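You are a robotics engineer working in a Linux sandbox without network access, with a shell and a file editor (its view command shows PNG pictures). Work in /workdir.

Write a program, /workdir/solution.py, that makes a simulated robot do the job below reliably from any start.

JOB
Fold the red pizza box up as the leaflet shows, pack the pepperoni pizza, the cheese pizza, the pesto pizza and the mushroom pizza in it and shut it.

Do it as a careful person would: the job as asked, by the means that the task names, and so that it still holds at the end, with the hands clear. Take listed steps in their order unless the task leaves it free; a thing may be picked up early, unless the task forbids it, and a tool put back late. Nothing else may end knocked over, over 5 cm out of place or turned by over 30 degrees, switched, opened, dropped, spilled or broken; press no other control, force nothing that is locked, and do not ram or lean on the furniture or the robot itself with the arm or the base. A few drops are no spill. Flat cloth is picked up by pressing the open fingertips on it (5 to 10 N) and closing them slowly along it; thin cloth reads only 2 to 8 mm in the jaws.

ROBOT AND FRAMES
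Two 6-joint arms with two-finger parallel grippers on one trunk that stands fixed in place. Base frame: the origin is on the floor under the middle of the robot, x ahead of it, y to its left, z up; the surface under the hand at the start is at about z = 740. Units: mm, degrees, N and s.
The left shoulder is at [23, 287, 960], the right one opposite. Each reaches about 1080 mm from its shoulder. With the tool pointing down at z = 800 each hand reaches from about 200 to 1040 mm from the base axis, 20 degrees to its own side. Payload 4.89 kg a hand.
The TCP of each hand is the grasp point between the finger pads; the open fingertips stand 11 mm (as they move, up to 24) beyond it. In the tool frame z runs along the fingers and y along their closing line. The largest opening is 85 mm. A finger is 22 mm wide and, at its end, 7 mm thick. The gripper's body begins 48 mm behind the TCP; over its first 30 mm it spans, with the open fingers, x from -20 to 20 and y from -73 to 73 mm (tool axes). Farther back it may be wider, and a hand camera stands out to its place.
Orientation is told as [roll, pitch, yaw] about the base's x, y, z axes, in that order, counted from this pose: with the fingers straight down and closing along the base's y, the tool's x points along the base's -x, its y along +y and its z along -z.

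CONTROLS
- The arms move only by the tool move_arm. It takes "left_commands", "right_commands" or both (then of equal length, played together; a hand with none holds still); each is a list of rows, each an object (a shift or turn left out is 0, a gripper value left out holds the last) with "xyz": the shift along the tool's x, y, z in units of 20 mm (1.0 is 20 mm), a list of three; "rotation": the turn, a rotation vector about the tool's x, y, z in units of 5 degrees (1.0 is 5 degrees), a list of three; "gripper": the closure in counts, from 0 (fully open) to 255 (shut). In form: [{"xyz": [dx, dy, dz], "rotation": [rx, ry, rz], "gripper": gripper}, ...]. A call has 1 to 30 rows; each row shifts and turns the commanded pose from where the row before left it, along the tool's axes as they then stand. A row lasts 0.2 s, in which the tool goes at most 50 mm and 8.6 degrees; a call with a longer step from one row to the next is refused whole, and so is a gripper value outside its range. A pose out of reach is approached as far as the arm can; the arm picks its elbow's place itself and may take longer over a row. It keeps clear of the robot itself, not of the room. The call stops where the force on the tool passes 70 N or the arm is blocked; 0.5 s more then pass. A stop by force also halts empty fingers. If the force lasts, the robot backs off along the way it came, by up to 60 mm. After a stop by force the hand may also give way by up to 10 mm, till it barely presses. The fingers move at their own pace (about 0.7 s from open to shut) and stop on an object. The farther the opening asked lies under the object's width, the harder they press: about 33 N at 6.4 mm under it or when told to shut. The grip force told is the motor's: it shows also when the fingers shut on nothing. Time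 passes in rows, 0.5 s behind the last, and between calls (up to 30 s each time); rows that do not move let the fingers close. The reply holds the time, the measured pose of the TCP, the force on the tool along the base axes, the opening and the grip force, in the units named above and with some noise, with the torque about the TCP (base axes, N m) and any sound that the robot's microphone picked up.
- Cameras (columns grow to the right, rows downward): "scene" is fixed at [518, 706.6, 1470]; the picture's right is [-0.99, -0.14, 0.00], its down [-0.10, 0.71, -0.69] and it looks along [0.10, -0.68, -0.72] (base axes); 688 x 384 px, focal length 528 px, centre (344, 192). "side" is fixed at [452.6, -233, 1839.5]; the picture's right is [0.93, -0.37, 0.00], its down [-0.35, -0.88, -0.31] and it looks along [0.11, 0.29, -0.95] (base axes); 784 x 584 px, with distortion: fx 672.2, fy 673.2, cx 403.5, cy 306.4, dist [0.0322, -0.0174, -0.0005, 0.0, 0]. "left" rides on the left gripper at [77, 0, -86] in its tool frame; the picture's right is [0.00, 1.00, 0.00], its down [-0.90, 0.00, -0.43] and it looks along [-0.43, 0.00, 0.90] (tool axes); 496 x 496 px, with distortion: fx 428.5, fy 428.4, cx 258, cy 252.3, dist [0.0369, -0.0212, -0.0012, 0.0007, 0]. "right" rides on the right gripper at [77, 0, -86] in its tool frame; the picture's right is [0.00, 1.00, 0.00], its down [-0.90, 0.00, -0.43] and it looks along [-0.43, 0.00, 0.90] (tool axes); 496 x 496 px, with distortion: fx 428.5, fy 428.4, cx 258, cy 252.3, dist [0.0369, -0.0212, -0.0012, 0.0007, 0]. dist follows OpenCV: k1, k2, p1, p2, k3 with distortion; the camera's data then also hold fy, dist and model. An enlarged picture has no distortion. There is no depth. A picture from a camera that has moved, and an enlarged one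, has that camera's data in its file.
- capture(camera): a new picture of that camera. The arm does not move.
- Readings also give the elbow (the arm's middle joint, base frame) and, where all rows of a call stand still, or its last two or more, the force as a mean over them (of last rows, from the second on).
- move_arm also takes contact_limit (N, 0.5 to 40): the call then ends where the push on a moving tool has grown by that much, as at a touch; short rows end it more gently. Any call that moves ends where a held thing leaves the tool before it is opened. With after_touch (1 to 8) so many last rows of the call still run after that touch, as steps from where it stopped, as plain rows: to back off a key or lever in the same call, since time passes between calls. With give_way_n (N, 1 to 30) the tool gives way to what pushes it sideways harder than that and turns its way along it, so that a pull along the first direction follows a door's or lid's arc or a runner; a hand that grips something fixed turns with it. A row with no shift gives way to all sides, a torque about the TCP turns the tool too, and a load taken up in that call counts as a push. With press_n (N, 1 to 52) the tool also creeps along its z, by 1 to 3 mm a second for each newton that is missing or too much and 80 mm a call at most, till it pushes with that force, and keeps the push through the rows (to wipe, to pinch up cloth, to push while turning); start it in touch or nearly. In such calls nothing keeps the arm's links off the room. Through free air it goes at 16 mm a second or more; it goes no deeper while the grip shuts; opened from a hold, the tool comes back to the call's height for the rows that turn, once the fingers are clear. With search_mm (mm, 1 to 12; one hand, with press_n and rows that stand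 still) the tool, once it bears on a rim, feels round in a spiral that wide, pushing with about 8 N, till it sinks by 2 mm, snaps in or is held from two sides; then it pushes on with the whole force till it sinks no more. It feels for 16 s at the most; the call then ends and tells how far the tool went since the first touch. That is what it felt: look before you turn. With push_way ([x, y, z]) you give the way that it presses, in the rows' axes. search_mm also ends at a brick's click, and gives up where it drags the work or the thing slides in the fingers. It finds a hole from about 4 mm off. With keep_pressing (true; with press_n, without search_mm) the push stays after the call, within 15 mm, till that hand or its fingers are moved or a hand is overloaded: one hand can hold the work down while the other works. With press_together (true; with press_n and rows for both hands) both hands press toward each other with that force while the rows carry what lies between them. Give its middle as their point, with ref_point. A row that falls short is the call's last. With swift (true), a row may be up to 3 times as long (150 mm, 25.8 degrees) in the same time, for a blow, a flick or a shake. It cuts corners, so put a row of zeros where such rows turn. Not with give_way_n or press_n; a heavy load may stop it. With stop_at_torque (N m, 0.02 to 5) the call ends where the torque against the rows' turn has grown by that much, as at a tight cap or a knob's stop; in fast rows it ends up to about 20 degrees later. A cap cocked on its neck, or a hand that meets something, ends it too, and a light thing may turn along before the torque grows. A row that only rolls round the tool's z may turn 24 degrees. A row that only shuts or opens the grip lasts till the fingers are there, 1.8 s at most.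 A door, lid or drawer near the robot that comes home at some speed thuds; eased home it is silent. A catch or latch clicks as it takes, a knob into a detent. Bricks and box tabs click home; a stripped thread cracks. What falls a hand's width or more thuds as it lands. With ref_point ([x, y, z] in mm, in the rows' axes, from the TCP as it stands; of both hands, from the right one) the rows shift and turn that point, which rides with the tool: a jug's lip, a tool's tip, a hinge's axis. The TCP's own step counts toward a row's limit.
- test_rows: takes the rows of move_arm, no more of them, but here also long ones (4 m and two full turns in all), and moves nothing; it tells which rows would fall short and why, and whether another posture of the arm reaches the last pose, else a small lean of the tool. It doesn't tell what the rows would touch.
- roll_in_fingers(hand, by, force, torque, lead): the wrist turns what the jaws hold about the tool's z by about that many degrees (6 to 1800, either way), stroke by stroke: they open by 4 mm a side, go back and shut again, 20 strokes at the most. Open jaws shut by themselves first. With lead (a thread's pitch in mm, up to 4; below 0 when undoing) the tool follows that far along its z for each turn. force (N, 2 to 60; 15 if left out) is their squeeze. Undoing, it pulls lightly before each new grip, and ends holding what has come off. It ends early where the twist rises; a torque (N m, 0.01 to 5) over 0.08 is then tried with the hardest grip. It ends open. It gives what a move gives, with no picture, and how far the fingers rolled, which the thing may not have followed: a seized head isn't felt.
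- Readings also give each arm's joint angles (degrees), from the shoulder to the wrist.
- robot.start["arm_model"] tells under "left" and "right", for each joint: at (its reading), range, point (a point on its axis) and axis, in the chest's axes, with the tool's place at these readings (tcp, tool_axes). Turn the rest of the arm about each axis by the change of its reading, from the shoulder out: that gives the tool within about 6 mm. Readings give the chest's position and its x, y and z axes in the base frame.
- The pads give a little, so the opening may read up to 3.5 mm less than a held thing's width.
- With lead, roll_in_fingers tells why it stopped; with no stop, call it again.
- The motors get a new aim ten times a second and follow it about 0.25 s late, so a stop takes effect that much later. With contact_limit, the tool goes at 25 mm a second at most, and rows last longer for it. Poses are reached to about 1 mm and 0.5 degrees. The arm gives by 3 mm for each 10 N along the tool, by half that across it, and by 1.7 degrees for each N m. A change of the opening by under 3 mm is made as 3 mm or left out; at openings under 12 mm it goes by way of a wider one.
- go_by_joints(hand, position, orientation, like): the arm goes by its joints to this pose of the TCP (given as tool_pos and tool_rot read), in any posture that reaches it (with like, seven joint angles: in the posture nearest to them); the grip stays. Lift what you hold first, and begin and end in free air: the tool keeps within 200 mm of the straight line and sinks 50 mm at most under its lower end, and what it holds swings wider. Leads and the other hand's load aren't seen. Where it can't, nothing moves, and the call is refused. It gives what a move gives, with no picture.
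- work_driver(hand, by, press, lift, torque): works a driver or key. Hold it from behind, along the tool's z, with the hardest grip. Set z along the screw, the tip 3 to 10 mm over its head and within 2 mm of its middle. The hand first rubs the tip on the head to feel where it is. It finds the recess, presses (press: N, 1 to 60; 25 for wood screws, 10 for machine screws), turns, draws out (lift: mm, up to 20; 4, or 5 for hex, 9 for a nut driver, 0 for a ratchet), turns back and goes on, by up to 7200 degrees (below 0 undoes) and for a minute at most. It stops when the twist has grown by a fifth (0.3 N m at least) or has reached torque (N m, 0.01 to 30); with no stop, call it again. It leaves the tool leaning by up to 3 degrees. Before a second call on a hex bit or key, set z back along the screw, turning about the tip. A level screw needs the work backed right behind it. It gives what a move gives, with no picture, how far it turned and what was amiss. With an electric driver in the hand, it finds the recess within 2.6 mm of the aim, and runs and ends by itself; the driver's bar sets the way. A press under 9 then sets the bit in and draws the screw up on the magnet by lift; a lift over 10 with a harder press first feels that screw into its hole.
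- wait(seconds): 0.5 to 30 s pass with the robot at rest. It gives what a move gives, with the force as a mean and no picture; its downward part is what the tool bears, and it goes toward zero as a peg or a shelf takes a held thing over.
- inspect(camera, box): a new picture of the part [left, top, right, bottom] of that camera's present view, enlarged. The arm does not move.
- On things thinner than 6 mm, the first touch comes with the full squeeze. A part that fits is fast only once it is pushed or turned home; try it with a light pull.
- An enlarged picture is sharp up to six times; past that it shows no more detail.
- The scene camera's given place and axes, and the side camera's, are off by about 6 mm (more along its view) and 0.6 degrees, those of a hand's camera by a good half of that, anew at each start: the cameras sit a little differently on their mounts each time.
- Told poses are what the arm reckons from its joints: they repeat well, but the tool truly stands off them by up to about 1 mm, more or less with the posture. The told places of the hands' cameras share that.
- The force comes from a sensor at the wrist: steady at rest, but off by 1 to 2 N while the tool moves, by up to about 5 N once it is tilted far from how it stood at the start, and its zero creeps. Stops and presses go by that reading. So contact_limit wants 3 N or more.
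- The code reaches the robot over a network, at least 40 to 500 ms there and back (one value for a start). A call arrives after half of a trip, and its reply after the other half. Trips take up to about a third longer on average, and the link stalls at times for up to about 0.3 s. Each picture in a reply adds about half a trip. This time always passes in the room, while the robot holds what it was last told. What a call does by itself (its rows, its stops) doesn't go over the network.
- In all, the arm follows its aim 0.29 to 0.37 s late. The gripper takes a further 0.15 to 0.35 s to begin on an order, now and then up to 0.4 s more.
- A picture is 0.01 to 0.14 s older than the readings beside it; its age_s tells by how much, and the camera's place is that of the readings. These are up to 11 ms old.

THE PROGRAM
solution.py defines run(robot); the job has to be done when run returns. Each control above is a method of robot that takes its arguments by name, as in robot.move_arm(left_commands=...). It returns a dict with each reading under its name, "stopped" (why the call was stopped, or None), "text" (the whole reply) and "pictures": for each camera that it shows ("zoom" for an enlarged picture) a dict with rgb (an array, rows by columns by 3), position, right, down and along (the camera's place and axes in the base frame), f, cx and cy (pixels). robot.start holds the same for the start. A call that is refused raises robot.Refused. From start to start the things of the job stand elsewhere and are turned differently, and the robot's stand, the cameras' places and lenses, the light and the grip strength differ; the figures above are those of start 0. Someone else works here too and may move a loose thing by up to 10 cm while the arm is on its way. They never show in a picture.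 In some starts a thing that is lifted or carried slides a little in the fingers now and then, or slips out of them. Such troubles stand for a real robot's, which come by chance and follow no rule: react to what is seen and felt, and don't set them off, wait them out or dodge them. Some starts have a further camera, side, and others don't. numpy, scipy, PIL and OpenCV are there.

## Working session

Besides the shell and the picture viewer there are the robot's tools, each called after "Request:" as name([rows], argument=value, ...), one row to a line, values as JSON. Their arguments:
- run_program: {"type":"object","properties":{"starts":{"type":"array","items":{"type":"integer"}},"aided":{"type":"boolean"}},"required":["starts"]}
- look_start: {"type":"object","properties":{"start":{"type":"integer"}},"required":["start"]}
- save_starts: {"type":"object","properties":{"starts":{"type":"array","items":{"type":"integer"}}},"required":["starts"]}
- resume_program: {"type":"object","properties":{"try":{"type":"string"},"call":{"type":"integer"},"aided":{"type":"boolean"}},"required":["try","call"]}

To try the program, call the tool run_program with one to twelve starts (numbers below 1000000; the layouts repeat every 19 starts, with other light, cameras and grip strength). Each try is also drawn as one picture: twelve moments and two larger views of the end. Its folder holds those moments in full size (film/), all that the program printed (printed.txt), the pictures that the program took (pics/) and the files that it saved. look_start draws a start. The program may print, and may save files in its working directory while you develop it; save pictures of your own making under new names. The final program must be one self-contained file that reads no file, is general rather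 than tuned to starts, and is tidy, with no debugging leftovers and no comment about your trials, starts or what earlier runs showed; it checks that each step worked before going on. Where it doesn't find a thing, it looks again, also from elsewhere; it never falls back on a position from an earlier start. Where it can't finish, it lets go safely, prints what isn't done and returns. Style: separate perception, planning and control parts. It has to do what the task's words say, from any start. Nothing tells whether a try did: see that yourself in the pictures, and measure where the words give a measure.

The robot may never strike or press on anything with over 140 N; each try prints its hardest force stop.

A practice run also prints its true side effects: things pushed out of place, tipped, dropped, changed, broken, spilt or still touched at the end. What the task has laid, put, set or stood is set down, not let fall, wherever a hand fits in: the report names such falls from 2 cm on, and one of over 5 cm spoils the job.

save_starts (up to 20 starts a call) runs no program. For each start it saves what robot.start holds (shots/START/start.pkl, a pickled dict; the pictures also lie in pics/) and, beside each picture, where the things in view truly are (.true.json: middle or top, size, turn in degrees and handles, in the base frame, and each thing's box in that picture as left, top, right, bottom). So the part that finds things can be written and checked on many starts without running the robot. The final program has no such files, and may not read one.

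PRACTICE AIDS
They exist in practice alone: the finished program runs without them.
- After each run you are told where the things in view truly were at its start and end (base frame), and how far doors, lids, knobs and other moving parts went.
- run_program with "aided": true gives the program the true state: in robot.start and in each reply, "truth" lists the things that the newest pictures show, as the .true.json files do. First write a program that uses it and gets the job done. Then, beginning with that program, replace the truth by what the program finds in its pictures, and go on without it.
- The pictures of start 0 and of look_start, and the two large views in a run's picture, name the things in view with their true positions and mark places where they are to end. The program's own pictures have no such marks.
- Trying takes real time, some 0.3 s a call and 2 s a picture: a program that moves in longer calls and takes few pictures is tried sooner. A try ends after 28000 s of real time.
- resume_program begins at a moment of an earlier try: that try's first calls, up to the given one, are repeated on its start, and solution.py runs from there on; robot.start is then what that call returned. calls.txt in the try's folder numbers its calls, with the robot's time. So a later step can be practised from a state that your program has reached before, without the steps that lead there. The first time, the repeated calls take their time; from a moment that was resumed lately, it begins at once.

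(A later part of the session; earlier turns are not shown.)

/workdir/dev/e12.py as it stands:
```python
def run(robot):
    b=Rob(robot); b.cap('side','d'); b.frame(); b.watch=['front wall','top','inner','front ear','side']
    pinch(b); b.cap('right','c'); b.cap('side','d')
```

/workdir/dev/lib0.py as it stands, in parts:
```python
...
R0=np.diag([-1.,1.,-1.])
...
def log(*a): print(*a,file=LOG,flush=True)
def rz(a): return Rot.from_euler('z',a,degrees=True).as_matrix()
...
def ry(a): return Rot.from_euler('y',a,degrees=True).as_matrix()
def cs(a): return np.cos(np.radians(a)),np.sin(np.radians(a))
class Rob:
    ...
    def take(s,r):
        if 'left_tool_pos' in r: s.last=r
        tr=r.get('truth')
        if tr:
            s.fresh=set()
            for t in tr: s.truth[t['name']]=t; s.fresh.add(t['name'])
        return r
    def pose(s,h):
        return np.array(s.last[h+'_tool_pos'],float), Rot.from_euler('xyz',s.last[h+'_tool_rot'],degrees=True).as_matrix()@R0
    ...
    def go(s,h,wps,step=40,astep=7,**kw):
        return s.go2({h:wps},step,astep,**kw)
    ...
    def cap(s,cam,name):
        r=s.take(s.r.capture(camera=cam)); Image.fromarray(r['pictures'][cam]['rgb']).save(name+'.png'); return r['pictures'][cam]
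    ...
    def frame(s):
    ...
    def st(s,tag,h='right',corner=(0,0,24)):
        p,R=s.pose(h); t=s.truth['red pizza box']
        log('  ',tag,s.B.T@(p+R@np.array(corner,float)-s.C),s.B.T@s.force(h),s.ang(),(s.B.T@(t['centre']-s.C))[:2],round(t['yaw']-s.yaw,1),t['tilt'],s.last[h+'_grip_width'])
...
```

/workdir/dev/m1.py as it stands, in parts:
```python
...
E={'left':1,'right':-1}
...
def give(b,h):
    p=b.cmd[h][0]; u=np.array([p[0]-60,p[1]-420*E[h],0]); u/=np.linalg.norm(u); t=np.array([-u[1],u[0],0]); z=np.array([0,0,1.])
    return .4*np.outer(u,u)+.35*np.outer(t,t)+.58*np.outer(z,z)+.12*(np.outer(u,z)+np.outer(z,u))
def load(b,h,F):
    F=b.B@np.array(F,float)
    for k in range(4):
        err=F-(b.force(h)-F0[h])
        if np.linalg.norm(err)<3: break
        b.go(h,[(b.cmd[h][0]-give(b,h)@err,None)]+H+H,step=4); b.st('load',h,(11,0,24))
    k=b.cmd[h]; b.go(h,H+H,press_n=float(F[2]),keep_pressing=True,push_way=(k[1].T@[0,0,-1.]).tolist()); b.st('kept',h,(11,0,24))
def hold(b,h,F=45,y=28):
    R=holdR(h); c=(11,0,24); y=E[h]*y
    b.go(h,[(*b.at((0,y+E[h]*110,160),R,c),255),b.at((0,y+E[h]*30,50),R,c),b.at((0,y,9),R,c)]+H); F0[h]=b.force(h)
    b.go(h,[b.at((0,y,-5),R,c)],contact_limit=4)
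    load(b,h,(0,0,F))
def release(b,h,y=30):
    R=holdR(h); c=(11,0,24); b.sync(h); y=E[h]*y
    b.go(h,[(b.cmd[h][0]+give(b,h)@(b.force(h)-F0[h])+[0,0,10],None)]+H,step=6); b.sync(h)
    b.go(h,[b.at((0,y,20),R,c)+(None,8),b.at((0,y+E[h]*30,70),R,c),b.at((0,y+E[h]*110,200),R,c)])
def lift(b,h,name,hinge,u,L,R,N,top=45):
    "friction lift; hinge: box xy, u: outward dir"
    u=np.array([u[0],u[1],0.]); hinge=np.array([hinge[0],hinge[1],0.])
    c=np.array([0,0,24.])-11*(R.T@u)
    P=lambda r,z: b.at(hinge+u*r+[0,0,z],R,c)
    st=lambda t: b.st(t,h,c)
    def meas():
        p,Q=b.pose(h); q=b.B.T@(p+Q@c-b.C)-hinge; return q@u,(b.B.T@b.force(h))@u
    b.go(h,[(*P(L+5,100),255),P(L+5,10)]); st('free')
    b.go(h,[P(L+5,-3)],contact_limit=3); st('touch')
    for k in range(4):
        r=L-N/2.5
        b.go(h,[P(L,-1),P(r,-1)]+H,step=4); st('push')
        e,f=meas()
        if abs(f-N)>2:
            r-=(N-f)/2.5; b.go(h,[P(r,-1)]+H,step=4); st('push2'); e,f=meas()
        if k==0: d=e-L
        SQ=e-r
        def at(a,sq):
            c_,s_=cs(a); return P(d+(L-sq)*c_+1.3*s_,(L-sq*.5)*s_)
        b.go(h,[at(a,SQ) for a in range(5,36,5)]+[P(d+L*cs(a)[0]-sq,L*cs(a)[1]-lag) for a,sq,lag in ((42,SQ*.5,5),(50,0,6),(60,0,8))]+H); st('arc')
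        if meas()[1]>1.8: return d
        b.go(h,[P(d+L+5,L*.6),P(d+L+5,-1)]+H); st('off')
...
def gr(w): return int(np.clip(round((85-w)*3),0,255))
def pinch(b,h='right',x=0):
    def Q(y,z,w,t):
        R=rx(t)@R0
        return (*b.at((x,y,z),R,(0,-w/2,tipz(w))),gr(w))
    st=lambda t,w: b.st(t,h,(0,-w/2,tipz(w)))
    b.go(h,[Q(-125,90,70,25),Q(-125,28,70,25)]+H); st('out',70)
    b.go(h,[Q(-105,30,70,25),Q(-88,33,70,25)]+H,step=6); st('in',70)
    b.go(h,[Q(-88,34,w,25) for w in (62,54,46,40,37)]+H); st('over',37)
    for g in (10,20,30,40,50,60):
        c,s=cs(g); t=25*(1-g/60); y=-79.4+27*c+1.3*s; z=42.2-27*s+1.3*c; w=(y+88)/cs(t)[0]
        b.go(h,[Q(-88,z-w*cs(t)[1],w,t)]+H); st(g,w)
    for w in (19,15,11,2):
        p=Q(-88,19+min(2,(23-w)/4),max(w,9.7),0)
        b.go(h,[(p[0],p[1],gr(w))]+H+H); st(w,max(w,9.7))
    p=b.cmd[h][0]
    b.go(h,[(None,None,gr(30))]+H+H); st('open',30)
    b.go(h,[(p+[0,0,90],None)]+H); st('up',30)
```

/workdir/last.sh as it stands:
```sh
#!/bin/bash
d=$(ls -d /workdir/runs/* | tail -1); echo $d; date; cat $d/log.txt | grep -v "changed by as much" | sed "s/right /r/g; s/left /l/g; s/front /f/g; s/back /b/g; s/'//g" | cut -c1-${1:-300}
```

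```bash
cd /workdir; ./last.sh
```

```text
/workdir/runs/027_start3
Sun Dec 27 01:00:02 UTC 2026
   out [   0.  -125.1   28.7] [ 0.5  0.1 -0.3] {inner wall: 36.0, lside: 88.5, rside: 86.0, wall top: 54.3, fwall: 52.5, rfear: 87.5} [0. 0.] -0.2 0 70.5
   in [ -0.3 -88.5  33.2] [-0.5 -2.7 -0.8] {inner wall: 36.0, lside: 88.5, rside: 85.9, wall top: 54.2, fwall: 87.1, rfear: 89.2} [0. 0.] -0.2 0 70.8
   over [ -0.1 -88.1  34.3] [ 0.6 -1.7 -1.5] {inner wall: 36.0, lside: 88.2, rside: 85.7, wall top: 53.9, fwall: 87.8, rfear: 89.3} [0. 0.] -0.2 0 37.7
   10 [  0.2 -88.3  26.4] [ 1.1 -2.   1.8] {inner wall: 39.7, lside: 88.2, rside: 85.8, wall top: 64.1, fwall: 88.6, rfear: 91.5} [0. 0.] -0.2 0 38.0
   20 [ -0.  -88.4  24.4] [ 0.5 -1.6  1.1] {inner wall: 43.2, lside: 88.2, rside: 86.1, wall top: 70.6, fwall: 87.5, rfear: 91.3} [0. 0.] -0.2 0 36.0
   30 [  0.1 -88.3  24.2] [-0.3 -2.1  2. ] {inner wall: 47.5, lside: 88.2, rside: 86.4, wall top: 72.2, fwall: 88.4, rfear: 92.4} [0. 0.] -0.2 0 33.6
   40 [ -0.  -88.4  23.3] [ 0.6 -1.6  3. ] {inner wall: 51.0, lside: 88.2, rside: 87.3, wall top: 76.9, fwall: 88.8, rfear: 92.2} [0. 0.] -0.2 0 30.7
   50 [ -0.  -88.5  22.3] [-0.6 -2.4  3.8] {inner wall: 54.3, lside: 88.3, rside: 88.1, wall top: 82.9, fwall: 88.2, rfear: 90.8} [0. 0.] -0.2 0 27.5
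  # [stopped in row 3 (rhand): the held thing lthe tool; the commanded pose is now the measured one]
   60 [ -0.5 -88.   21.1] [ 0.1 -1.7  3.8] {inner wall: 57.5, lside: 88.8, rside: 88.7, wall top: 88.0, fwall: 89.0, rfear: 91.3} [0. 0.] -0.2 0 24.4
   19 [ -0.3 -88.   20.8] [-1.5 -1.2  3.2] {inner wall: 61.7, lside: 89.1, rside: 89.1, wall top: 91.1, fwall: 89.0, rfear: 90.9} [0. 0.] -0.2 0 20.3
   15 [ -0.4 -87.6  20.8] [-1.7 -0.3  1.3] {inner wall: 66.9, lside: 89.2, rside: 89.2, wall top: 92.3, fwall: 88.5, rfear: 89.8} [0. 0.] -0.2 0 17.7
   11 [ -0.1 -86.2  20.9] [-2.1  4.   0.4] {inner wall: 71.4, lside: 89.2, rside: 89.1, wall top: 89.4, fwall: 88.3, rfear: 89.4} [0. 0.] -0.2 0 16.8
   2 [ -0.1 -86.7  21.7] [-3.2  2.8  1.3] {inner wall: 88.0, lside: 88.6, rside: 88.2, wall top: 79.0, fwall: 88.5, rfear: 89.4} [0. 0.] -0.2 0 14.5
   open [  0.1 -97.   22.9] [0.7 0.5 1.7] {inner wall: 73.9, lside: 88.6, rside: 88.0, wall top: 73.0, fwall: 86.6, rfear: 89.2} [0. 0.] -0.2 0 30.7
   up [ -0.2 -98.2 111. ] [-0.1 -0.2  0.1] {inner wall: 47.4, lside: 88.6, rside: 86.0, wall top: 54.4, fwall: 52.5, rfear: 88.2} [0. 0.] -0.2 0 30.4
```

```bash
cd /workdir; python - <<'EOF'
s=open('dev/m1.py').read()
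a=s.index("    for g in (10,20,30,40,50,60):"); c=s.index("    p=b.cmd[h][0]\n    b.go(h,[(None,None,gr(30))]")
s=s[:a]+'''    W=[]
    for g,r in ((10,27),(20,27),(30,28),(40,30),(50,32),(60,34),(65,36)):
        c,s=cs(g); t=max(0,25*(1-g/60)); y=-79.4+r*c+1.3*s; z=42.2-r*s+1.3*c; w=(y+88)/cs(t)[0]
        W.append(Q(-88,z-w*cs(t)[1],w,t))
    b.go(h,W+H); st(g,w)
    b.go(h,[Q(-88,7,w,0)]+H); st('low',w)
    for w,wc,z in ((19,17,8),(15,11,9.5),(11,0,11),(9.7,0,12),(9.7,0,9)):
        p=Q(-87.5,z,w,0)
        b.go(h,[(p[0],p[1],gr(wc))]+H+H); st(wc,w)
'''+s[c:]
open('dev/m1.py','w').write(s)
EOF
cat dev/lib0.py dev/m1.py dev/e12.py > solution.py
```

```text
(no output)
```

Request:
resume_program(try="025_start3", call=88, aided=true)

```text
start 3: the program ran to its end; ended at 269 s after 15 calls; force stops 0; side effects: pizza box is still touched; picture: runs/028_start3/film.png
truly, at the start (base frame, mm): red pizza box middle [708.0, 80.0, 741.0], turned -15.0 degrees; pepperoni pizza middle [803.0, -313.0, 753.0], turned 124.0 degrees; red pizza box inside top [709.0, 81.0, 743.0], turned -15.0 degrees; cheese pizza middle [755.0, -239.0, 753.0], turned 164.0 degrees; pesto pizza middle [730.0, -361.0, 753.0], turned -156.0 degrees; mushroom pizza middle [681.0, -288.0, 753.0], turned -116.0 degrees; red pizza box left side middle [609.0, 106.0, 741.0], turned to 0.0 degrees (shut 90.0, open 0.0); red pizza box left back ear middle [637.0, 209.0, 741.0], turned to 0.0 degrees (shut 90.0, open 0.0); red pizza box left front ear middle [582.0, 1.0, 741.0], turned to -0.0 degrees (shut 90.0, open 0.0); pizza project tray middle [742.0, -300.0, 748.0], turned 124.0 degrees; red pizza box back wall middle [736.0, 183.0, 741.0], turned to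 -0.0 degrees (shut 90.0, open 0.0); red pizza box front wall middle [681.0, -24.0, 741.0], turned to -0.0 degrees (shut 90.0, open 0.0); red pizza box left lid wing middle [673.0, 308.0, 741.0], turned to 0.0 degrees (shut 90.0, open 0.0); red pizza box wall top middle [674.0, -47.0, 741.0], turned to -0.0 degrees (shut 90.0, open 0.0); red pizza box inner wall middle [668.0, -70.0, 741.0], turned to 0.0 degrees (shut 90.0, open 0.0); red pizza box lid middle [762.0, 282.0, 741.0], turned to 0.0 degrees (shut 90.0, open 0.0)
truly, at the end (base frame, mm): red pizza box middle [708.0, 79.0, 741.0], turned -15.0 degrees; pepperoni pizza middle [803.0, -313.0, 753.0], turned 124.0 degrees; red pizza box inside top [709.0, 81.0, 743.0], turned -15.0 degrees; cheese pizza middle [755.0, -239.0, 753.0], turned 164.0 degrees; pesto pizza middle [730.0, -361.0, 753.0], turned -156.0 degrees; mushroom pizza middle [681.0, -288.0, 753.0], turned -116.0 degrees; red pizza box left back ear middle [673.0, 174.0, 762.0], turned to 90.8 degrees (shut 90.0, open 0.0); red pizza box wall top middle [687.0, -2.0, 783.0], turned to 75.1 degrees (shut 90.0, open 0.0); red pizza box back wall middle [736.0, 183.0, 741.0], turned to 0.4 degrees (shut 90.0, open 0.0); red pizza box right back ear middle [787.0, 145.0, 762.0], turned to 88.0 degrees (shut 90.0, open 0.0); red pizza box left side middle [629.0, 100.0, 762.0], turned to 88.5 degrees (shut 90.0, open 0.0); red pizza box right side middle [788.0, 58.0, 762.0], turned to 88.2 degrees (shut 90.0, open 0.0); red pizza box inner wall middle [688.0, 2.0, 764.0], turned to 103.6 degrees (shut 90.0, open 0.0); red pizza box front wall middle [686.0, -5.0, 762.0], turned to 89.5 degrees (shut 90.0, open 0.0); red pizza box left front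 ear middle [632.0, 13.0, 763.0], turned to 89.5 degrees (shut 90.0, open 0.0); red pizza box lid middle [762.0, 281.0, 742.0], turned to -0.4 degrees (shut 90.0, open 0.0)
truly, parts that move: red pizza box left side turns from 90 (shut) to 0 (open) degrees: 0 at the start, 0 to 89.6 on the way, 88.5 at the end; red pizza box left back ear turns from 90 (shut) to 0 (open) degrees: 0 at the start, 0 to 90.9 on the way, 90.8 at the end; red pizza box left front ear turns from 90 (shut) to 0 (open) degrees: -0 at the start, -0 to 89.5 on the way, 89.5 at the end; red pizza box back wall turns from 90 (shut) to 0 (open) degrees: -0 at the start, -0 to 0.4 on the way, 0.4 at the end; red pizza box front wall turns from 90 (shut) to 0 (open) degrees: -0 at the start, -0 to 90.1 on the way, 89.5 at the end; red pizza box left lid wing turns from 90 (shut) to 0 (open) degrees: 0 at the start, 0 to 0 on the way, -0 at the end; red pizza box wall top turns from 90 (shut) to 0 (open) degrees: -0 at the start, -0 to 94.1 on the way, 75.1 at the end; red pizza box inner wall turns from 90 (shut) to 0 (open) degrees: 0 at the start, 0 to 108.5 on the way, 103.6 at the end
```

```bash
cd /workdir; ./last.sh
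```

```text
/workdir/runs/028_start3
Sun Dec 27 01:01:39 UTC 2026
   out [  -0.7 -125.    28.3] [ 0.5  0.1 -0.4] {inner wall: 36.0, lside: 88.5, rside: 86.0, wall top: 54.3, fwall: 52.5, rfear: 87.5} [0. 0.] -0.2 0 70.5
   in [ -0.  -88.3  33.4] [ 1.3 -2.8 -0.2] {inner wall: 36.0, lside: 88.5, rside: 85.9, wall top: 54.2, fwall: 87.3, rfear: 89.2} [0. 0.] -0.2 0 70.8
   over [  0.  -88.3  34.1] [ 0.9 -1.9  0.1] {inner wall: 36.0, lside: 88.2, rside: 85.7, wall top: 53.9, fwall: 87.7, rfear: 89.2} [0. 0.] -0.2 0 37.7
   65 [  0.1 -88.   12.3] [-0.1 -2.6  4.4] {inner wall: 58.3, lside: 89.4, rside: 89.5, wall top: 92.6, fwall: 90.0, rfear: 92.2} [0. 0.] -0.2 0 25.5
   low [  0.1 -87.9   8.5] [ 0.6 -2.2  4.8] {inner wall: 60.0, lside: 89.6, rside: 89.7, wall top: 94.1, fwall: 89.7, rfear: 91.6} [0. 0.] -0.2 0 25.5
   17 [ -0.2 -87.5   8.3] [ 0.  -1.9  1.3] {inner wall: 75.0, lside: 88.8, rside: 88.7, wall top: 86.5, fwall: 88.9, rfear: 90.0} [0. 0.] -0.2 0 20.9
   11 [ -0.3 -88.    9.5] [-1.9 -3.2  0.8] {inner wall: 95.7, lside: 88.6, rside: 88.0, wall top: 74.1, fwall: 89.2, rfear: 89.6} [0. 0.] -0.2 0 15.7
   0 [ -0.1 -89.2   9.8] [-0.5 -5.  -2.5] {inner wall: 108.5, lside: 88.6, rside: 88.1, wall top: 71.7, fwall: 90.1, rfear: 89.6} [0. 0.] -0.2 0 9.3
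   0 [ -0.1 -88.6   9.8] [ 0.4 -2.1 -7. ] {inner wall: 108.5, lside: 88.5, rside: 88.1, wall top: 71.7, fwall: 89.9, rfear: 89.6} [0. 0.] -0.2 0 9.3
   0 [ -0.1 -88.6   9.8] [-1.7 -3.8 -2.2] {inner wall: 108.5, lside: 88.5, rside: 88.1, wall top: 71.7, fwall: 89.9, rfear: 89.6} [0. 0.] -0.2 0 9.3
   open [  0.  -98.4  10.3] [-0.2 -0.8 -0.4] {inner wall: 104.2, lside: 88.5, rside: 88.1, wall top: 74.5, fwall: 89.5, rfear: 89.5} [0. 0.] -0.2 0 30.4
   up [  0.1 -97.3  99.6] [ 0.  -0.2  0.2] {inner wall: 103.7, lside: 88.5, rside: 88.2, wall top: 75.0, fwall: 89.5, rfear: 89.5} [0. 0.] -0.2 0 30.4
```

```bash
cd /workdir; tail -3 runs/028_start3/calls.txt; cat > dev/e13.py <<'EOF'
def run(robot):
    b=Rob(robot); b.frame(); b.watch=['front wall','top','inner','front ear','side']
    h='right'; R=R0
    P=lambda y,z: b.at((0,y,z),R)
    b.go(h,[(*P(-81,100),255),P(-81,50)]+H)
    for z in (44,41,38,35,32,29,26):
        r=b.go(h,[P(-81,z)]+H); b.st(z,h)
    log(r['text'])
    b.go(h,[P(-81,100)]+H); b.st('up',h)
    R=rz(-90)@ry(0)@R0
    b.cap('right','c'); b.cap('left','l'); b.cap('side','d')
EOF
cat dev/lib0.py dev/m1.py dev/e13.py > solution.py; grep -il "click\|sound" runs/028_start3/*.txt
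```

```text
101 268.1 s move_arm
102 268.2 s capture
103 268.5 s capture
```

Request:
resume_program(try="028_start3", call=103, aided=true)

```text
start 3: the program ran to its end; ended at 282 s after 12 calls; force stops 0; side effects: pizza box is still touched; picture: runs/029_start3/film.png
truly, at the start (base frame, mm): red pizza box middle [708.0, 80.0, 741.0], turned -15.0 degrees; pepperoni pizza middle [803.0, -313.0, 753.0], turned 124.0 degrees; red pizza box inside top [709.0, 81.0, 743.0], turned -15.0 degrees; cheese pizza middle [755.0, -239.0, 753.0], turned 164.0 degrees; pesto pizza middle [730.0, -361.0, 753.0], turned -156.0 degrees; mushroom pizza middle [681.0, -288.0, 753.0], turned -116.0 degrees; red pizza box left side middle [609.0, 106.0, 741.0], turned to 0.0 degrees (shut 90.0, open 0.0); red pizza box left back ear middle [637.0, 209.0, 741.0], turned to 0.0 degrees (shut 90.0, open 0.0); red pizza box left front ear middle [582.0, 1.0, 741.0], turned to -0.0 degrees (shut 90.0, open 0.0); pizza project tray middle [742.0, -300.0, 748.0], turned 124.0 degrees; red pizza box back wall middle [736.0, 183.0, 741.0], turned to -0.0 degrees (shut 90.0, open 0.0); red pizza box front wall middle [681.0, -24.0, 741.0], turned to -0.0 degrees (shut 90.0, open 0.0); red pizza box left lid wing middle [673.0, 308.0, 741.0], turned to 0.0 degrees (shut 90.0, open 0.0); red pizza box wall top middle [674.0, -47.0, 741.0], turned to -0.0 degrees (shut 90.0, open 0.0); red pizza box inner wall middle [668.0, -70.0, 741.0], turned to 0.0 degrees (shut 90.0, open 0.0); red pizza box lid middle [762.0, 282.0, 741.0], turned to 0.0 degrees (shut 90.0, open 0.0)
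truly, at the end (base frame, mm): red pizza box middle [708.0, 79.0, 741.0], turned -15.0 degrees; pepperoni pizza middle [803.0, -313.0, 753.0], turned 124.0 degrees; red pizza box inside top [709.0, 80.0, 743.0], turned -15.0 degrees; cheese pizza middle [755.0, -239.0, 753.0], turned 164.0 degrees; pesto pizza middle [730.0, -361.0, 753.0], turned -156.0 degrees; mushroom pizza middle [681.0, -288.0, 753.0], turned -116.0 degrees; red pizza box left back ear middle [673.0, 174.0, 762.0], turned to 90.8 degrees (shut 90.0, open 0.0); red pizza box back wall middle [736.0, 182.0, 741.0], turned to 0.4 degrees (shut 90.0, open 0.0); red pizza box right back ear middle [786.0, 145.0, 762.0], turned to 88.0 degrees (shut 90.0, open 0.0); red pizza box wall top middle [687.0, -2.0, 782.0], turned to 90.9 degrees (shut 90.0, open 0.0); red pizza box left side middle [629.0, 100.0, 762.0], turned to 89.3 degrees (shut 90.0, open 0.0); red pizza box right side middle [787.0, 58.0, 762.0], turned to 89.3 degrees (shut 90.0, open 0.0); red pizza box inner wall middle [688.0, 2.0, 762.0], turned to 88.1 degrees (shut 90.0, open 0.0); red pizza box front wall middle [686.0, -5.0, 762.0], turned to 89.3 degrees (shut 90.0, open 0.0); red pizza box left front ear middle [633.0, 12.0, 762.0], turned to 89.5 degrees (shut 90.0, open 0.0); red pizza box right front ear middle [741.0, -16.0, 762.0], turned to 89.5 degrees (shut 90.0, open 0.0)
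truly, parts that move: red pizza box left side turns from 90 (shut) to 0 (open) degrees: 0 at the start, 0 to 89.6 on the way, 89.3 at the end; red pizza box left back ear turns from 90 (shut) to 0 (open) degrees: 0 at the start, 0 to 90.9 on the way, 90.8 at the end; red pizza box left front ear turns from 90 (shut) to 0 (open) degrees: -0 at the start, -0 to 89.5 on the way, 89.5 at the end; red pizza box back wall turns from 90 (shut) to 0 (open) degrees: -0 at the start, -0 to 0.4 on the way, 0.4 at the end; red pizza box front wall turns from 90 (shut) to 0 (open) degrees: -0 at the start, -0 to 90.7 on the way, 89.3 at the end; red pizza box left lid wing turns from 90 (shut) to 0 (open) degrees: 0 at the start, 0 to 0 on the way, -0 at the end; red pizza box wall top turns from 90 (shut) to 0 (open) degrees: -0 at the start, -0 to 94.1 on the way, 90.9 at the end; red pizza box inner wall turns from 90 (shut) to 0 (open) degrees: 0 at the start, 0 to 108.5 on the way, 88.1 at the end
```

```bash
cd /workdir; ./last.sh
```

```text
/workdir/runs/029_start3
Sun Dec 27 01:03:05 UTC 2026
   44 [ -0.5 -80.9  45.3] [ 0.1 -0.4  0.8] {wall top: 76.3, lside: 88.5, rside: 88.3, inner wall: 102.4, fwall: 89.5} [0. 0.] -0.2 0 0.0
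  # [heard: click, click]
   41 [ -0.4 -80.7  44.5] [-0.8  0.7  6.2] {wall top: 81.2, lside: 88.5, rside: 88.5, inner wall: 97.7, fwall: 89.3} [0. 0.] -0.2 0 0.0
   38 [ -0.4 -80.8  44.4] [-1.7 -0.  12.1] {wall top: 81.2, lside: 88.5, rside: 88.5, inner wall: 97.7, fwall: 89.4} [0. 0.] -0.2 0 0.0
   35 [ -0.4 -80.5  44.2] [-3.  -1.  17.9] {wall top: 81.9, lside: 88.5, rside: 88.5, inner wall: 97.0, fwall: 89.6} [0. 0.] -0.2 0 0.0
   32 [ -0.4 -79.6  43.8] [-4.  -1.1 22. ] {wall top: 84.5, lside: 88.7, rside: 88.7, inner wall: 94.4, fwall: 90.6} [0. 0.] -0.2 0 0.0
   29 [ -0.4 -79.4  43.3] [-5.5 -3.3 27.7] {wall top: 89.2, lside: 89.0, rside: 89.0, inner wall: 89.7, fwall: 90.7} [0. 0.] -0.2 0 0.0
   26 [ -0.  -79.8  43.1] [-4.3 -2.8 32. ] {wall top: 90.6, lside: 89.2, rside: 89.2, inner wall: 88.4, fwall: 90.7} [0. 0.] -0.2 0 0.0
t: 280.0
left_tool_pos: [715.1, 110.9, 767.6]
left_tool_rot: [1.2, -35.3, -105.0]
left_force: [2.2, 1.2, 43.2]
left_mean force: [2.54, 1.72, 43.2]
left_still pressing with: 45
left_torque: [0.0, 0.03, -0.01]
left_grip_width: 0.0
left_grasp_force: 31.0
left_joint angles: [3.2, 47.6, 0.0, 86.1, 126.8, 55.3, -103.5]
left_elbow: [373.0, 396.1, 1247.0]
right_tool_pos: [687.5, 1.8, 807.1]
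right_tool_rot: [0.1, -0.2, -14.8]
right_force: [-4.8, -1.6, 31.9]
right_mean force: [-4.84, -1.57, 31.97]
right_torque: [0.0, 0.17, 0.01]
right_grip_width: 0.0
right_grasp_force: 31.0
right_joint angles: [23.7, 46.8, 0.0, 74.5, 121.5, 90.0, 38.5]
right_elbow: [340.9, -289.1, 1250.9]
rjoints allow a turn about the tools z of: [130.0, -210.0]
chest position: [-1.6, -0.1, 960.0]
chest axes: [[1.0, 0.0, 0.0018], [0.0, 1.0, 0.0001], [-0.0018, -0.0001, 1.0]]
   up [ -0.5 -81.6 100.4] [-0.3 -0.7  0.3] {wall top: 90.9, lside: 89.3, rside: 89.3, inner wall: 88.1, fwall: 89.3} [0. 0.] -0.2 0 0.0
```

```bash
cd /workdir; cat > dev/e14.py <<'EOF'
import pickle
def run(robot):
    b=Rob(robot); b.frame(); out=[]
    for h,ys in (('left',(270,160,50)),('right',(-110,))):
        for y in ys:
            R=b.B@ry(-25.5)@R0
            p=b.C+b.B@np.array([0,y,270.])-R@np.array([77,0,-86.])
            b.go(h,[(p,R,0)]+H)
            c=b.take(robot.capture(camera=h))['pictures'][h]
            z=b.take(robot.inspect(camera=h,box=[40,20,460,440]))['pictures']['zoom']
            out.append((h,c,z,b.pose(h)))
        b.go(h,[(p+[-100,300*E[h],100],R)])
    pickle.dump((out,b.C,b.yaw,b.truth),open('o.pkl','wb'))
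EOF
cat dev/lib0.py dev/m1.py dev/e14.py > solution.py; python -c "
exec(open('dev/lib0.py').read().replace(\"'log.txt'\",\"'/dev/null'\"))
print(ry(-25.5)@R0@[-43,0,90.],ry(25.5)@R0@[-43,0,90.])"
```

```text
[ 77.6   0.  -62.7] [  0.1   0.  -99.7]
```

```bash
cd /workdir; sed -i 's/ry(-25.5)/ry(25.5)/' dev/e14.py; cat dev/lib0.py dev/m1.py dev/e14.py > solution.py
```

```text
(no output)
```

Request:
run_program(starts=[3], aided=true)

```text
start 3: the program ran to its end; ended at 17 s after 14 calls; force stops 0; side effects: none; picture: runs/030_start3/film.png
truly, at the start (base frame, mm): red pizza box middle [708.0, 80.0, 741.0], turned -15.0 degrees; pepperoni pizza middle [803.0, -313.0, 753.0], turned 124.0 degrees; red pizza box inside top [709.0, 81.0, 743.0], turned -15.0 degrees; cheese pizza middle [755.0, -239.0, 753.0], turned 164.0 degrees; pesto pizza middle [730.0, -361.0, 753.0], turned -156.0 degrees; mushroom pizza middle [681.0, -288.0, 753.0], turned -116.0 degrees; red pizza box left side middle [609.0, 106.0, 741.0], turned to 0.0 degrees (shut 90.0, open 0.0); red pizza box left back ear middle [637.0, 209.0, 741.0], turned to 0.0 degrees (shut 90.0, open 0.0); red pizza box left front ear middle [582.0, 1.0, 741.0], turned to -0.0 degrees (shut 90.0, open 0.0); pizza project tray middle [742.0, -300.0, 748.0], turned 124.0 degrees; red pizza box back wall middle [736.0, 183.0, 741.0], turned to -0.0 degrees (shut 90.0, open 0.0); red pizza box front wall middle [681.0, -24.0, 741.0], turned to -0.0 degrees (shut 90.0, open 0.0); red pizza box left lid wing middle [673.0, 308.0, 741.0], turned to 0.0 degrees (shut 90.0, open 0.0); red pizza box wall top middle [674.0, -47.0, 741.0], turned to -0.0 degrees (shut 90.0,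 open 0.0); red pizza box inner wall middle [668.0, -70.0, 741.0], turned to 0.0 degrees (shut 90.0, open 0.0); red pizza box lid middle [762.0, 282.0, 741.0], turned to 0.0 degrees (shut 90.0, open 0.0)
truly, at the end (base frame, mm): red pizza box middle [708.0, 80.0, 741.0], turned -15.0 degrees; pepperoni pizza middle [803.0, -313.0, 753.0], turned 124.0 degrees; red pizza box inside top [709.0, 81.0, 743.0], turned -15.0 degrees; cheese pizza middle [755.0, -239.0, 753.0], turned 164.0 degrees; pesto pizza middle [730.0, -361.0, 753.0], turned -156.0 degrees; mushroom pizza middle [681.0, -288.0, 753.0], turned -116.0 degrees; red pizza box left lid wing middle [673.0, 308.0, 741.0], turned to 0.0 degrees (shut 90.0, open 0.0); pizza project tray middle [742.0, -300.0, 748.0], turned 124.0 degrees; red pizza box lid flap middle [787.0, 376.0, 741.0], turned to 0.0 degrees (shut 90.0, open 0.0); red pizza box lid middle [762.0, 282.0, 741.0], turned to 0.0 degrees (shut 90.0, open 0.0); red pizza box left back ear middle [637.0, 209.0, 741.0], turned to 0.0 degrees (shut 90.0, open 0.0); red pizza box back wall middle [736.0, 183.0, 741.0], turned to -0.0 degrees (shut 90.0, open 0.0); red pizza box right lid wing middle [852.0, 261.0, 741.0], turned to 0.0 degrees (shut 90.0, open 0.0); red pizza box inner wall middle [668.0, -70.0, 741.0], turned to 0.0 degrees (shut 90.0, open 0.0); red pizza box wall top middle [674.0, -47.0, 741.0], turned to -0.0 degrees (shut 90.0, open 0.0); red pizza box left side middle [609.0, 106.0, 741.0], turned to 0.0 degrees (shut 90.0, open 0.0)
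truly, parts that move: red pizza box left side turns from 90 (shut) to 0 (open) degrees: 0 at the start, 0 to 0 on the way, 0 at the end; red pizza box left back ear turns from 90 (shut) to 0 (open) degrees: 0 at the start, 0 to 0 on the way, 0 at the end; red pizza box left front ear turns from 90 (shut) to 0 (open) degrees: -0 at the start, -0 to -0 on the way, -0 at the end; red pizza box back wall turns from 90 (shut) to 0 (open) degrees: -0 at the start, -0 to -0 on the way, -0 at the end; red pizza box front wall turns from 90 (shut) to 0 (open) degrees: -0 at the start, -0 to -0 on the way, -0 at the end; red pizza box left lid wing turns from 90 (shut) to 0 (open) degrees: 0 at the start, 0 to 0 on the way, 0 at the end; red pizza box wall top turns from 90 (shut) to 0 (open) degrees: -0 at the start, -0 to -0 on the way, -0 at the end; red pizza box inner wall turns from 90 (shut) to 0 (open) degrees: 0 at the start, 0 to 0 on the way, 0 at the end
```

```bash
cd /workdir; cat > dev/outl.py <<'EOF'
import pickle,glob,numpy as np,cv2,sys
sys.path.insert(0,'dev')
def proj(c,P):
    d=P-c['position']; z=d@c['along']; x=(d@c['right'])/z; y=(d@c['down'])/z
    if 'dist' in c:
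        k1,k2,p1,p2,k3=c['dist']; r2=np.minimum(x*x+y*y,1.5); k=1+k1*r2+k2*r2*r2
        x,y=x*k+2*p1*x*y+p2*(r2+2*x*x),y*k+p1*(r2+2*y*y)+2*p2*x*y
    return c['cx']+c['f']*x,c['cy']+c.get('fy',c['f'])*y
out,C,yaw,T=pickle.load(open('runs/030_start3/o.pkl','rb'))
c_,s_=np.cos(np.radians(yaw)),np.sin(np.radians(yaw)); B=np.array([[c_,-s_,0],[s_,c_,0],[0,0,1]])
S=4;ims=[]
for (h,c,z,_),y0 in zip(out,(270,160,50,-110)):
    print(z['rgb'].shape,z['f'])
    X,Y=np.meshgrid(np.arange(-130,130,1/S),np.arange(y0+70,y0-70,-1/S))
    P=np.dstack([X,Y,X*0+2.6])@B.T+C
    u,v=proj(c,P); im=cv2.remap(c['rgb'],u.astype('f4'),v.astype('f4'),cv2.INTER_CUBIC)
    for x in range(-120,121,10):
        for y in range(y0-60,y0+70,10):
            cv2.circle(im,((x+130)*S,(y0+70-y)*S),2 if x%50==0 and y%50==0 else 1,(0,255,0) if x%50 or y%50 else (0,0,255),-1)
    cv2.putText(im,'centre y %d'%y0,(5,20),0,.6,(0,0,255),2); ims.append(im)
cv2.imwrite('pics/m.png',np.vstack([np.hstack(ims[:2]),np.hstack(ims[2:])])[...,::-1])
for n,t in T.items():
    if 'red' in n: print(n,t.get('size'),np.round(B.T@(np.array(t.get('centre',t.get('top')))-C),1))
EOF
python dev/outl.py
```

```text
(496, 496, 3) 509.8
(496, 496, 3) 509.8
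(496, 496, 3) 509.8
(496, 496, 3) 509.8
red pizza box [163.0, 173.0, 3.0] [-0.2  0.3  1. ]
red pizza box inside [136.0, 136.0] [0.5 1.5 3. ]
red pizza box left side None [-102.6   -0.4    1. ]
red pizza box left back ear None [-102.3  106.4    1. ]
red pizza box left front ear None [-101.3 -108.8    1. ]
red pizza box back wall None [  0. 107.   1.]
red pizza box front wall None [   0.8 -107.2    1. ]
red pizza box left lid wing None [-93.3 211.3   1. ]
red pizza box wall top None [  -0.  -131.2    1. ]
red pizza box inner wall None [   0.2 -155.     1. ]
red pizza box lid None [ -0.6 209.4   1. ]
red pizza box lid flap None [ -0.9 306.6   1. ]
red pizza box right lid wing None [ 91.7 212.5   1. ]
red pizza box right back ear None [101.7 106.4   1. ]
red pizza box right side None [102.4  -0.    1. ]
red pizza box right front ear None [ 102.7 -108.7    1. ]
```

View /workdir/pics/m.png

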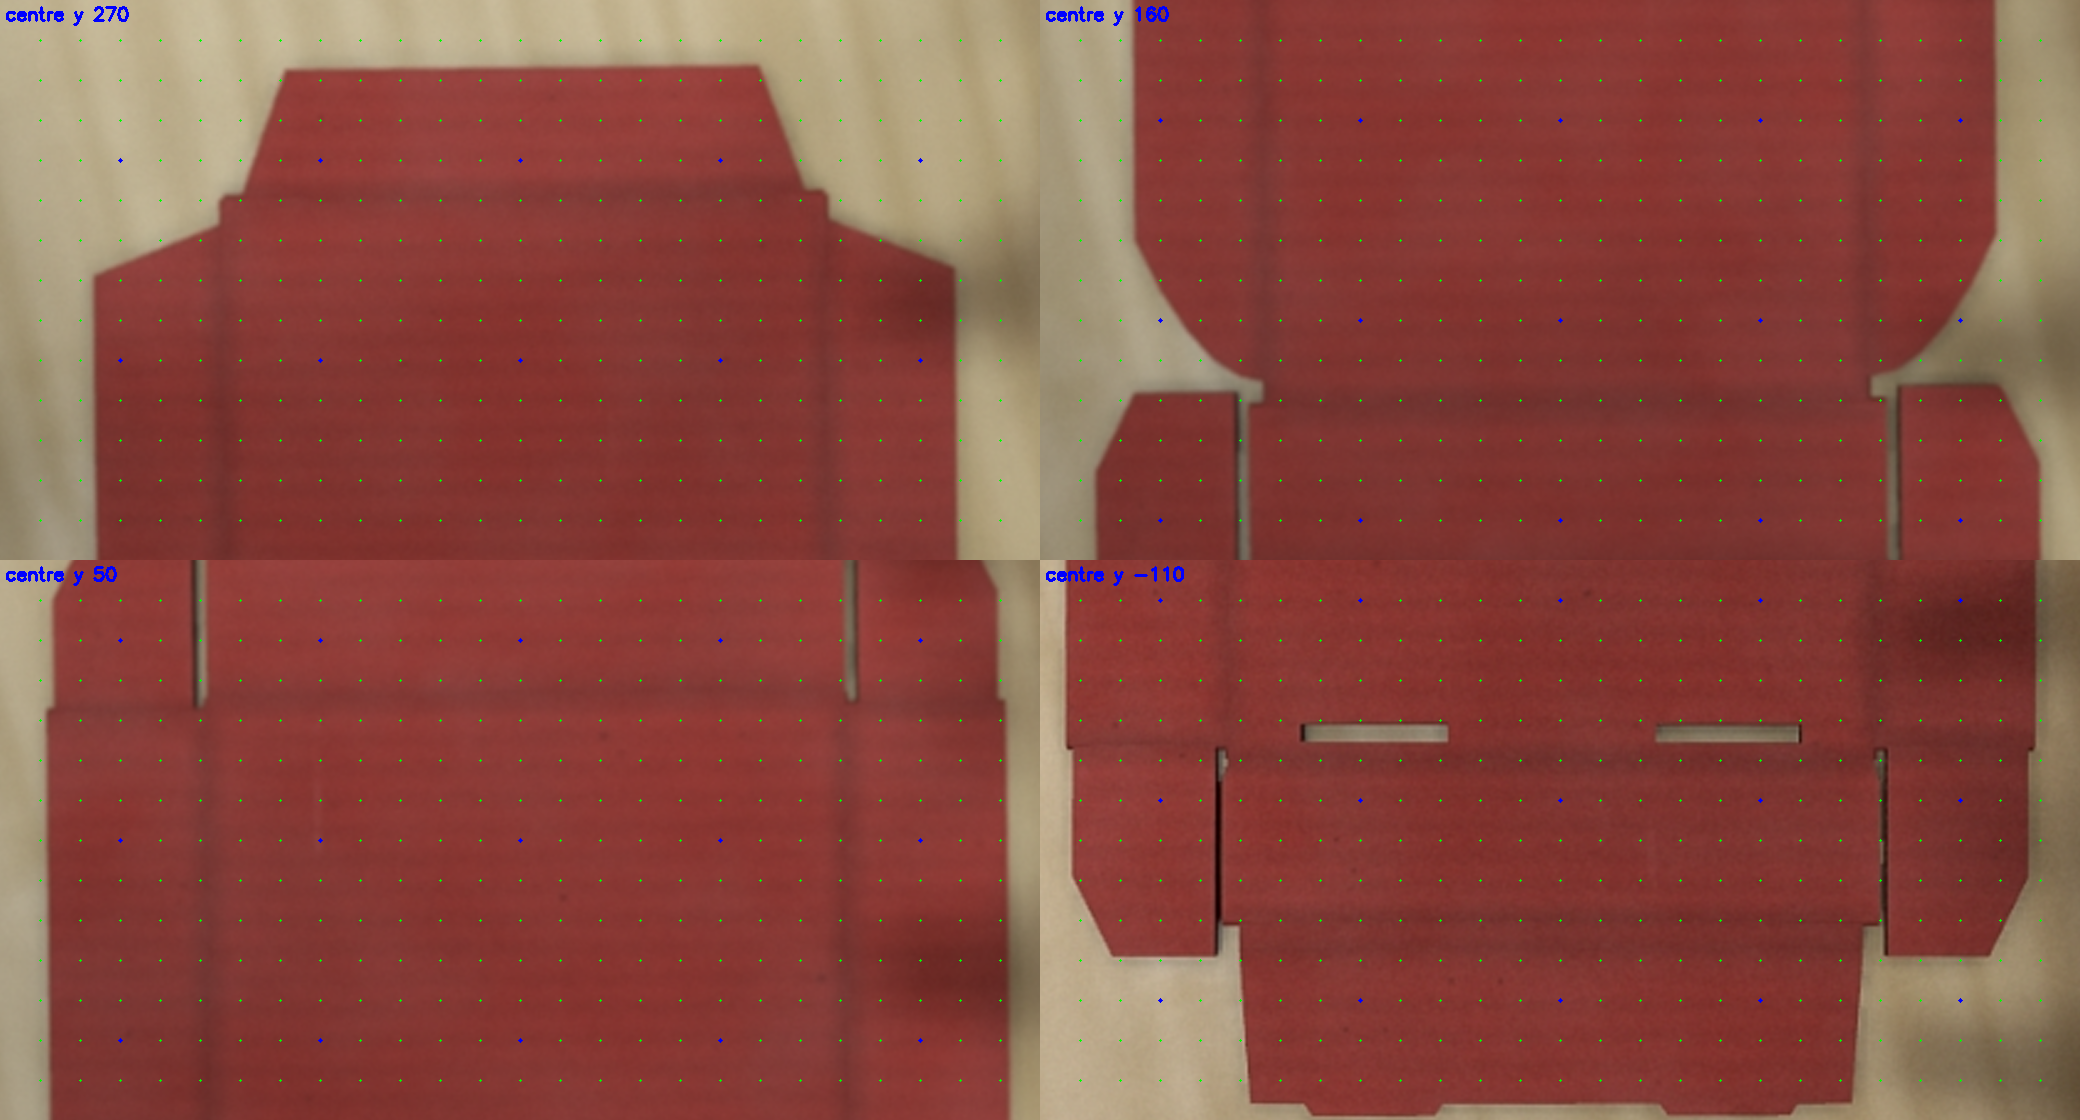

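```bash
cd /workdir; tail -3 runs/029_start3/calls.txt; python - <<'EOF'
s=open('dev/m1.py').read()
s=s.replace("def lift(b,h,name,hinge,u,L,R,N,top=45):","def lift(b,h,name,hinge,u,L,R,N,grow=0,fmin=1.8):")
s=s.replace("[at(a,SQ) for a in range(5,36,5)]+[P(d+L*cs(a)[0]-sq,L*cs(a)[1]-lag) for a,sq,lag in ((42,SQ*.5,5),(50,0,6),(60,0,8))]","[at(a,SQ+grow*min(a,25)/25) for a in range(5,36,5)]+[P(d+(L-grow)*cs(a)[0]-sq,(L-grow)*cs(a)[1]-lag) for a,sq,lag in ((42,SQ*.5,5),(50,0,6),(60,0,8))]")
s=s.replace("if meas()[1]>1.8: return d","if meas()[1]>fmin: return d")
open('dev/m1.py','w').write(s)
EOF
cat > dev/e15.py <<'EOF'
def run(robot):
    b=Rob(robot); b.frame(); b.watch=['back wall','lid']
    b.go('right',[b.at((0,-150,200),R0)])
    hold(b,'right',35); release(b,'left')
    h='left'; R=rz(-90)@R0; c=(-11,0,24)
    P=lambda y,z: b.at((0,y,z),R,c)
    st=lambda t: b.st(t,h,c)
    b.go(h,[P(250,260)]); b.cap(h,'a'); b.go(h,[P(328,120)])
    d=lift(b,h,'',(0,86.7),(0,1),236.3,R,7,grow=4,fmin=-9); log('d',d)
    for a in (70,80,90):
        b.go(h,[P(88+232*cs(a)[0],min(232*cs(a)[1]-12,218))]+H,step=15); st(('A',a))
    for a in (100,110,115,120):
        b.go(h,[P(88+218*cs(a)[0],218*cs(a)[1])]+H,step=15); st(('A',a))
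    b.take(robot.wait(seconds=8)); st('held')
    b.go(h,[P(88+218*cs(a)[0],218*cs(a)[1]) for a in (110,100,90)]+[P(88+232*cs(a)[0],232*cs(a)[1]-12) for a in (80,70,60,50)]+[P(280,170),P(280,300)]+H,step=20); st('up'); b.cap(h,'c'); b.cap('side','d'); b.cap('scene','e')
EOF
cat dev/lib0.py dev/m1.py dev/e15.py > solution.py
```

```text
113 281.6 s capture
114 281.9 s capture
115 282.2 s capture
```

Request:
resume_program(try="029_start3", call=115, aided=true)

```text
start 3: the program ran to its end; ended at 341 s after 27 calls; force stops 0; side effects: pizza box is still touched; picture: runs/031_start3/film.png
truly, at the start (base frame, mm): red pizza box middle [708.0, 80.0, 741.0], turned -15.0 degrees; pepperoni pizza middle [803.0, -313.0, 753.0], turned 124.0 degrees; red pizza box inside top [709.0, 81.0, 743.0], turned -15.0 degrees; cheese pizza middle [755.0, -239.0, 753.0], turned 164.0 degrees; pesto pizza middle [730.0, -361.0, 753.0], turned -156.0 degrees; mushroom pizza middle [681.0, -288.0, 753.0], turned -116.0 degrees; red pizza box left side middle [609.0, 106.0, 741.0], turned to 0.0 degrees (shut 90.0, open 0.0); red pizza box left back ear middle [637.0, 209.0, 741.0], turned to 0.0 degrees (shut 90.0, open 0.0); red pizza box left front ear middle [582.0, 1.0, 741.0], turned to -0.0 degrees (shut 90.0, open 0.0); pizza project tray middle [742.0, -300.0, 748.0], turned 124.0 degrees; red pizza box back wall middle [736.0, 183.0, 741.0], turned to -0.0 degrees (shut 90.0, open 0.0); red pizza box front wall middle [681.0, -24.0, 741.0], turned to -0.0 degrees (shut 90.0, open 0.0); red pizza box left lid wing middle [673.0, 308.0, 741.0], turned to 0.0 degrees (shut 90.0, open 0.0); red pizza box wall top middle [674.0, -47.0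, 741.0], turned to -0.0 degrees (shut 90.0, open 0.0); red pizza box inner wall middle [668.0, -70.0, 741.0], turned to 0.0 degrees (shut 90.0, open 0.0); red pizza box lid middle [762.0, 282.0, 741.0], turned to 0.0 degrees (shut 90.0, open 0.0)
truly, at the end (base frame, mm): red pizza box middle [709.0, 79.0, 741.0], turned -15.0 degrees; pepperoni pizza middle [803.0, -313.0, 753.0], turned 124.0 degrees; red pizza box inside top [709.0, 80.0, 743.0], turned -15.0 degrees; cheese pizza middle [755.0, -239.0, 753.0], turned 164.0 degrees; pesto pizza middle [730.0, -361.0, 753.0], turned -156.0 degrees; mushroom pizza middle [681.0, -288.0, 753.0], turned -116.0 degrees; red pizza box inner wall middle [688.0, 1.0, 762.0], turned to 88.1 degrees (shut 90.0, open 0.0); red pizza box wall top middle [687.0, -2.0, 782.0], turned to 90.9 degrees (shut 90.0, open 0.0); red pizza box front wall middle [686.0, -5.0, 762.0], turned to 89.3 degrees (shut 90.0, open 0.0); red pizza box left side middle [629.0, 99.0, 762.0], turned to 89.2 degrees (shut 90.0, open 0.0); red pizza box right side middle [788.0, 58.0, 762.0], turned to 89.2 degrees (shut 90.0, open 0.0); red pizza box left back ear middle [673.0, 174.0, 762.0], turned to 90.8 degrees (shut 90.0, open 0.0); red pizza box right back ear middle [786.0, 145.0, 762.0], turned to 87.9 degrees (shut 90.0, open 0.0); red pizza box back wall middle [736.0, 182.0, 741.0], turned to 0.1 degrees (shut 90.0, open 0.0); red pizza box lid middle [761.0, 280.0, 755.0], turned to 9.7 degrees (shut 90.0, open 0.0); red pizza box left lid wing middle [673.0, 306.0, 756.0], turned to -0.0 degrees (shut 90.0, open 0.0)
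truly, parts that move: red pizza box left side turns from 90 (shut) to 0 (open) degrees: 0 at the start, 0 to 89.3 on the way, 89.2 at the end; red pizza box left back ear turns from 90 (shut) to 0 (open) degrees: 0 at the start, 0 to 90.8 on the way, 90.8 at the end; red pizza box left front ear turns from 90 (shut) to 0 (open) degrees: -0 at the start, -0 to 90.9 on the way, 89.5 at the end; red pizza box back wall turns from 90 (shut) to 0 (open) degrees: -0 at the start, -0 to 0.5 on the way, 0.1 at the end; red pizza box front wall turns from 90 (shut) to 0 (open) degrees: -0 at the start, -0 to 90.7 on the way, 89.3 at the end; red pizza box left lid wing turns from 90 (shut) to 0 (open) degrees: 0 at the start, 0 to 0 on the way, -0 at the end; red pizza box wall top turns from 90 (shut) to 0 (open) degrees: -0 at the start, -0 to 90.9 on the way, 90.9 at the end; red pizza box inner wall turns from 90 (shut) to 0 (open) degrees: 0 at the start, 0 to 103.6 on the way, 88.1 at the end
```

```bash
cd /workdir; ./last.sh
```

```text
/workdir/runs/031_start3
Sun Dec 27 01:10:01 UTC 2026
   load [ -0.5 -27.8   2.3] [ 0.7  5.2 33.6] {} [-0.3  0.4] -0.3 0 0.0
   load [ -0.5 -27.8   2.3] [-0.9 -1.3 35.2] {} [-0.3  0.4] -0.3 0 0.0
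   kept [ -0.5 -27.8   2.3] [-1.  -1.9 35.2] {} [-0.3  0.4] -0.3 0 0.0
   free [ -0.  327.2  11.1] [ 0.2 -0.5  0.1] {} [-0.3  0.4] -0.3 0 0.0
   touch [  0.6 327.   -0.6] [ 0.5 -0.6  1.1] {} [-0.3  0.4] -0.3 0 0.0
   push [ -0.4 324.   -0.6] [0.9 8.2 0.3] {} [-0.3  0.4] -0.3 0 0.0
   arc [  0.2 203.9 192.6] [ 0.1 -0.3  0.2] {lid: 9.7} [-0.  -0.6] -0.3 0 0.0
d 1.0124011282244396
   (A, 70) [  0.4 167.2 205.7] [ 0.   0.  -0.1] {lid: 9.7} [-0.  -0.6] -0.3 0 0.0
   (A, 80) [  0.2 128.  215.6] [ 0.4 -0.3 -0.1] {lid: 9.7} [-0.  -0.6] -0.3 0 0.0
   (A, 90) [  0.5  88.1 217.7] [ 0.2  0.1 -0. ] {lid: 9.7} [-0.  -0.6] -0.3 0 0.0
   (A, 100) [  0.6  50.2 213.9] [0.3 0.1 0.1] {lid: 9.7} [-0.  -0.6] -0.3 0 0.0
   (A, 110) [  0.8  13.4 204.2] [ 0.3 -0.2  0. ] {lid: 9.7} [-0.  -0.6] -0.3 0 0.0
   (A, 115) [  0.5  -3.9 196.6] [ 0.   0.1 -0.1] {lid: 9.7} [-0.  -0.6] -0.3 0 0.0
   (A, 120) [  0.8 -21.1 188.1] [ 0.4 -0.   0.2] {lid: 9.7} [-0.  -0.6] -0.3 0 0.0
   held [  0.8 -21.  188.1] [0.3 0.1 0.2] {lid: 9.7} [0.7 0.6] -0.3 0 0.0
   up [  0.1 280.2 299.9] [-0.2 -0.3  0.1] {lid: 9.7} [0.7 0.6] -0.3 0 0.0
```

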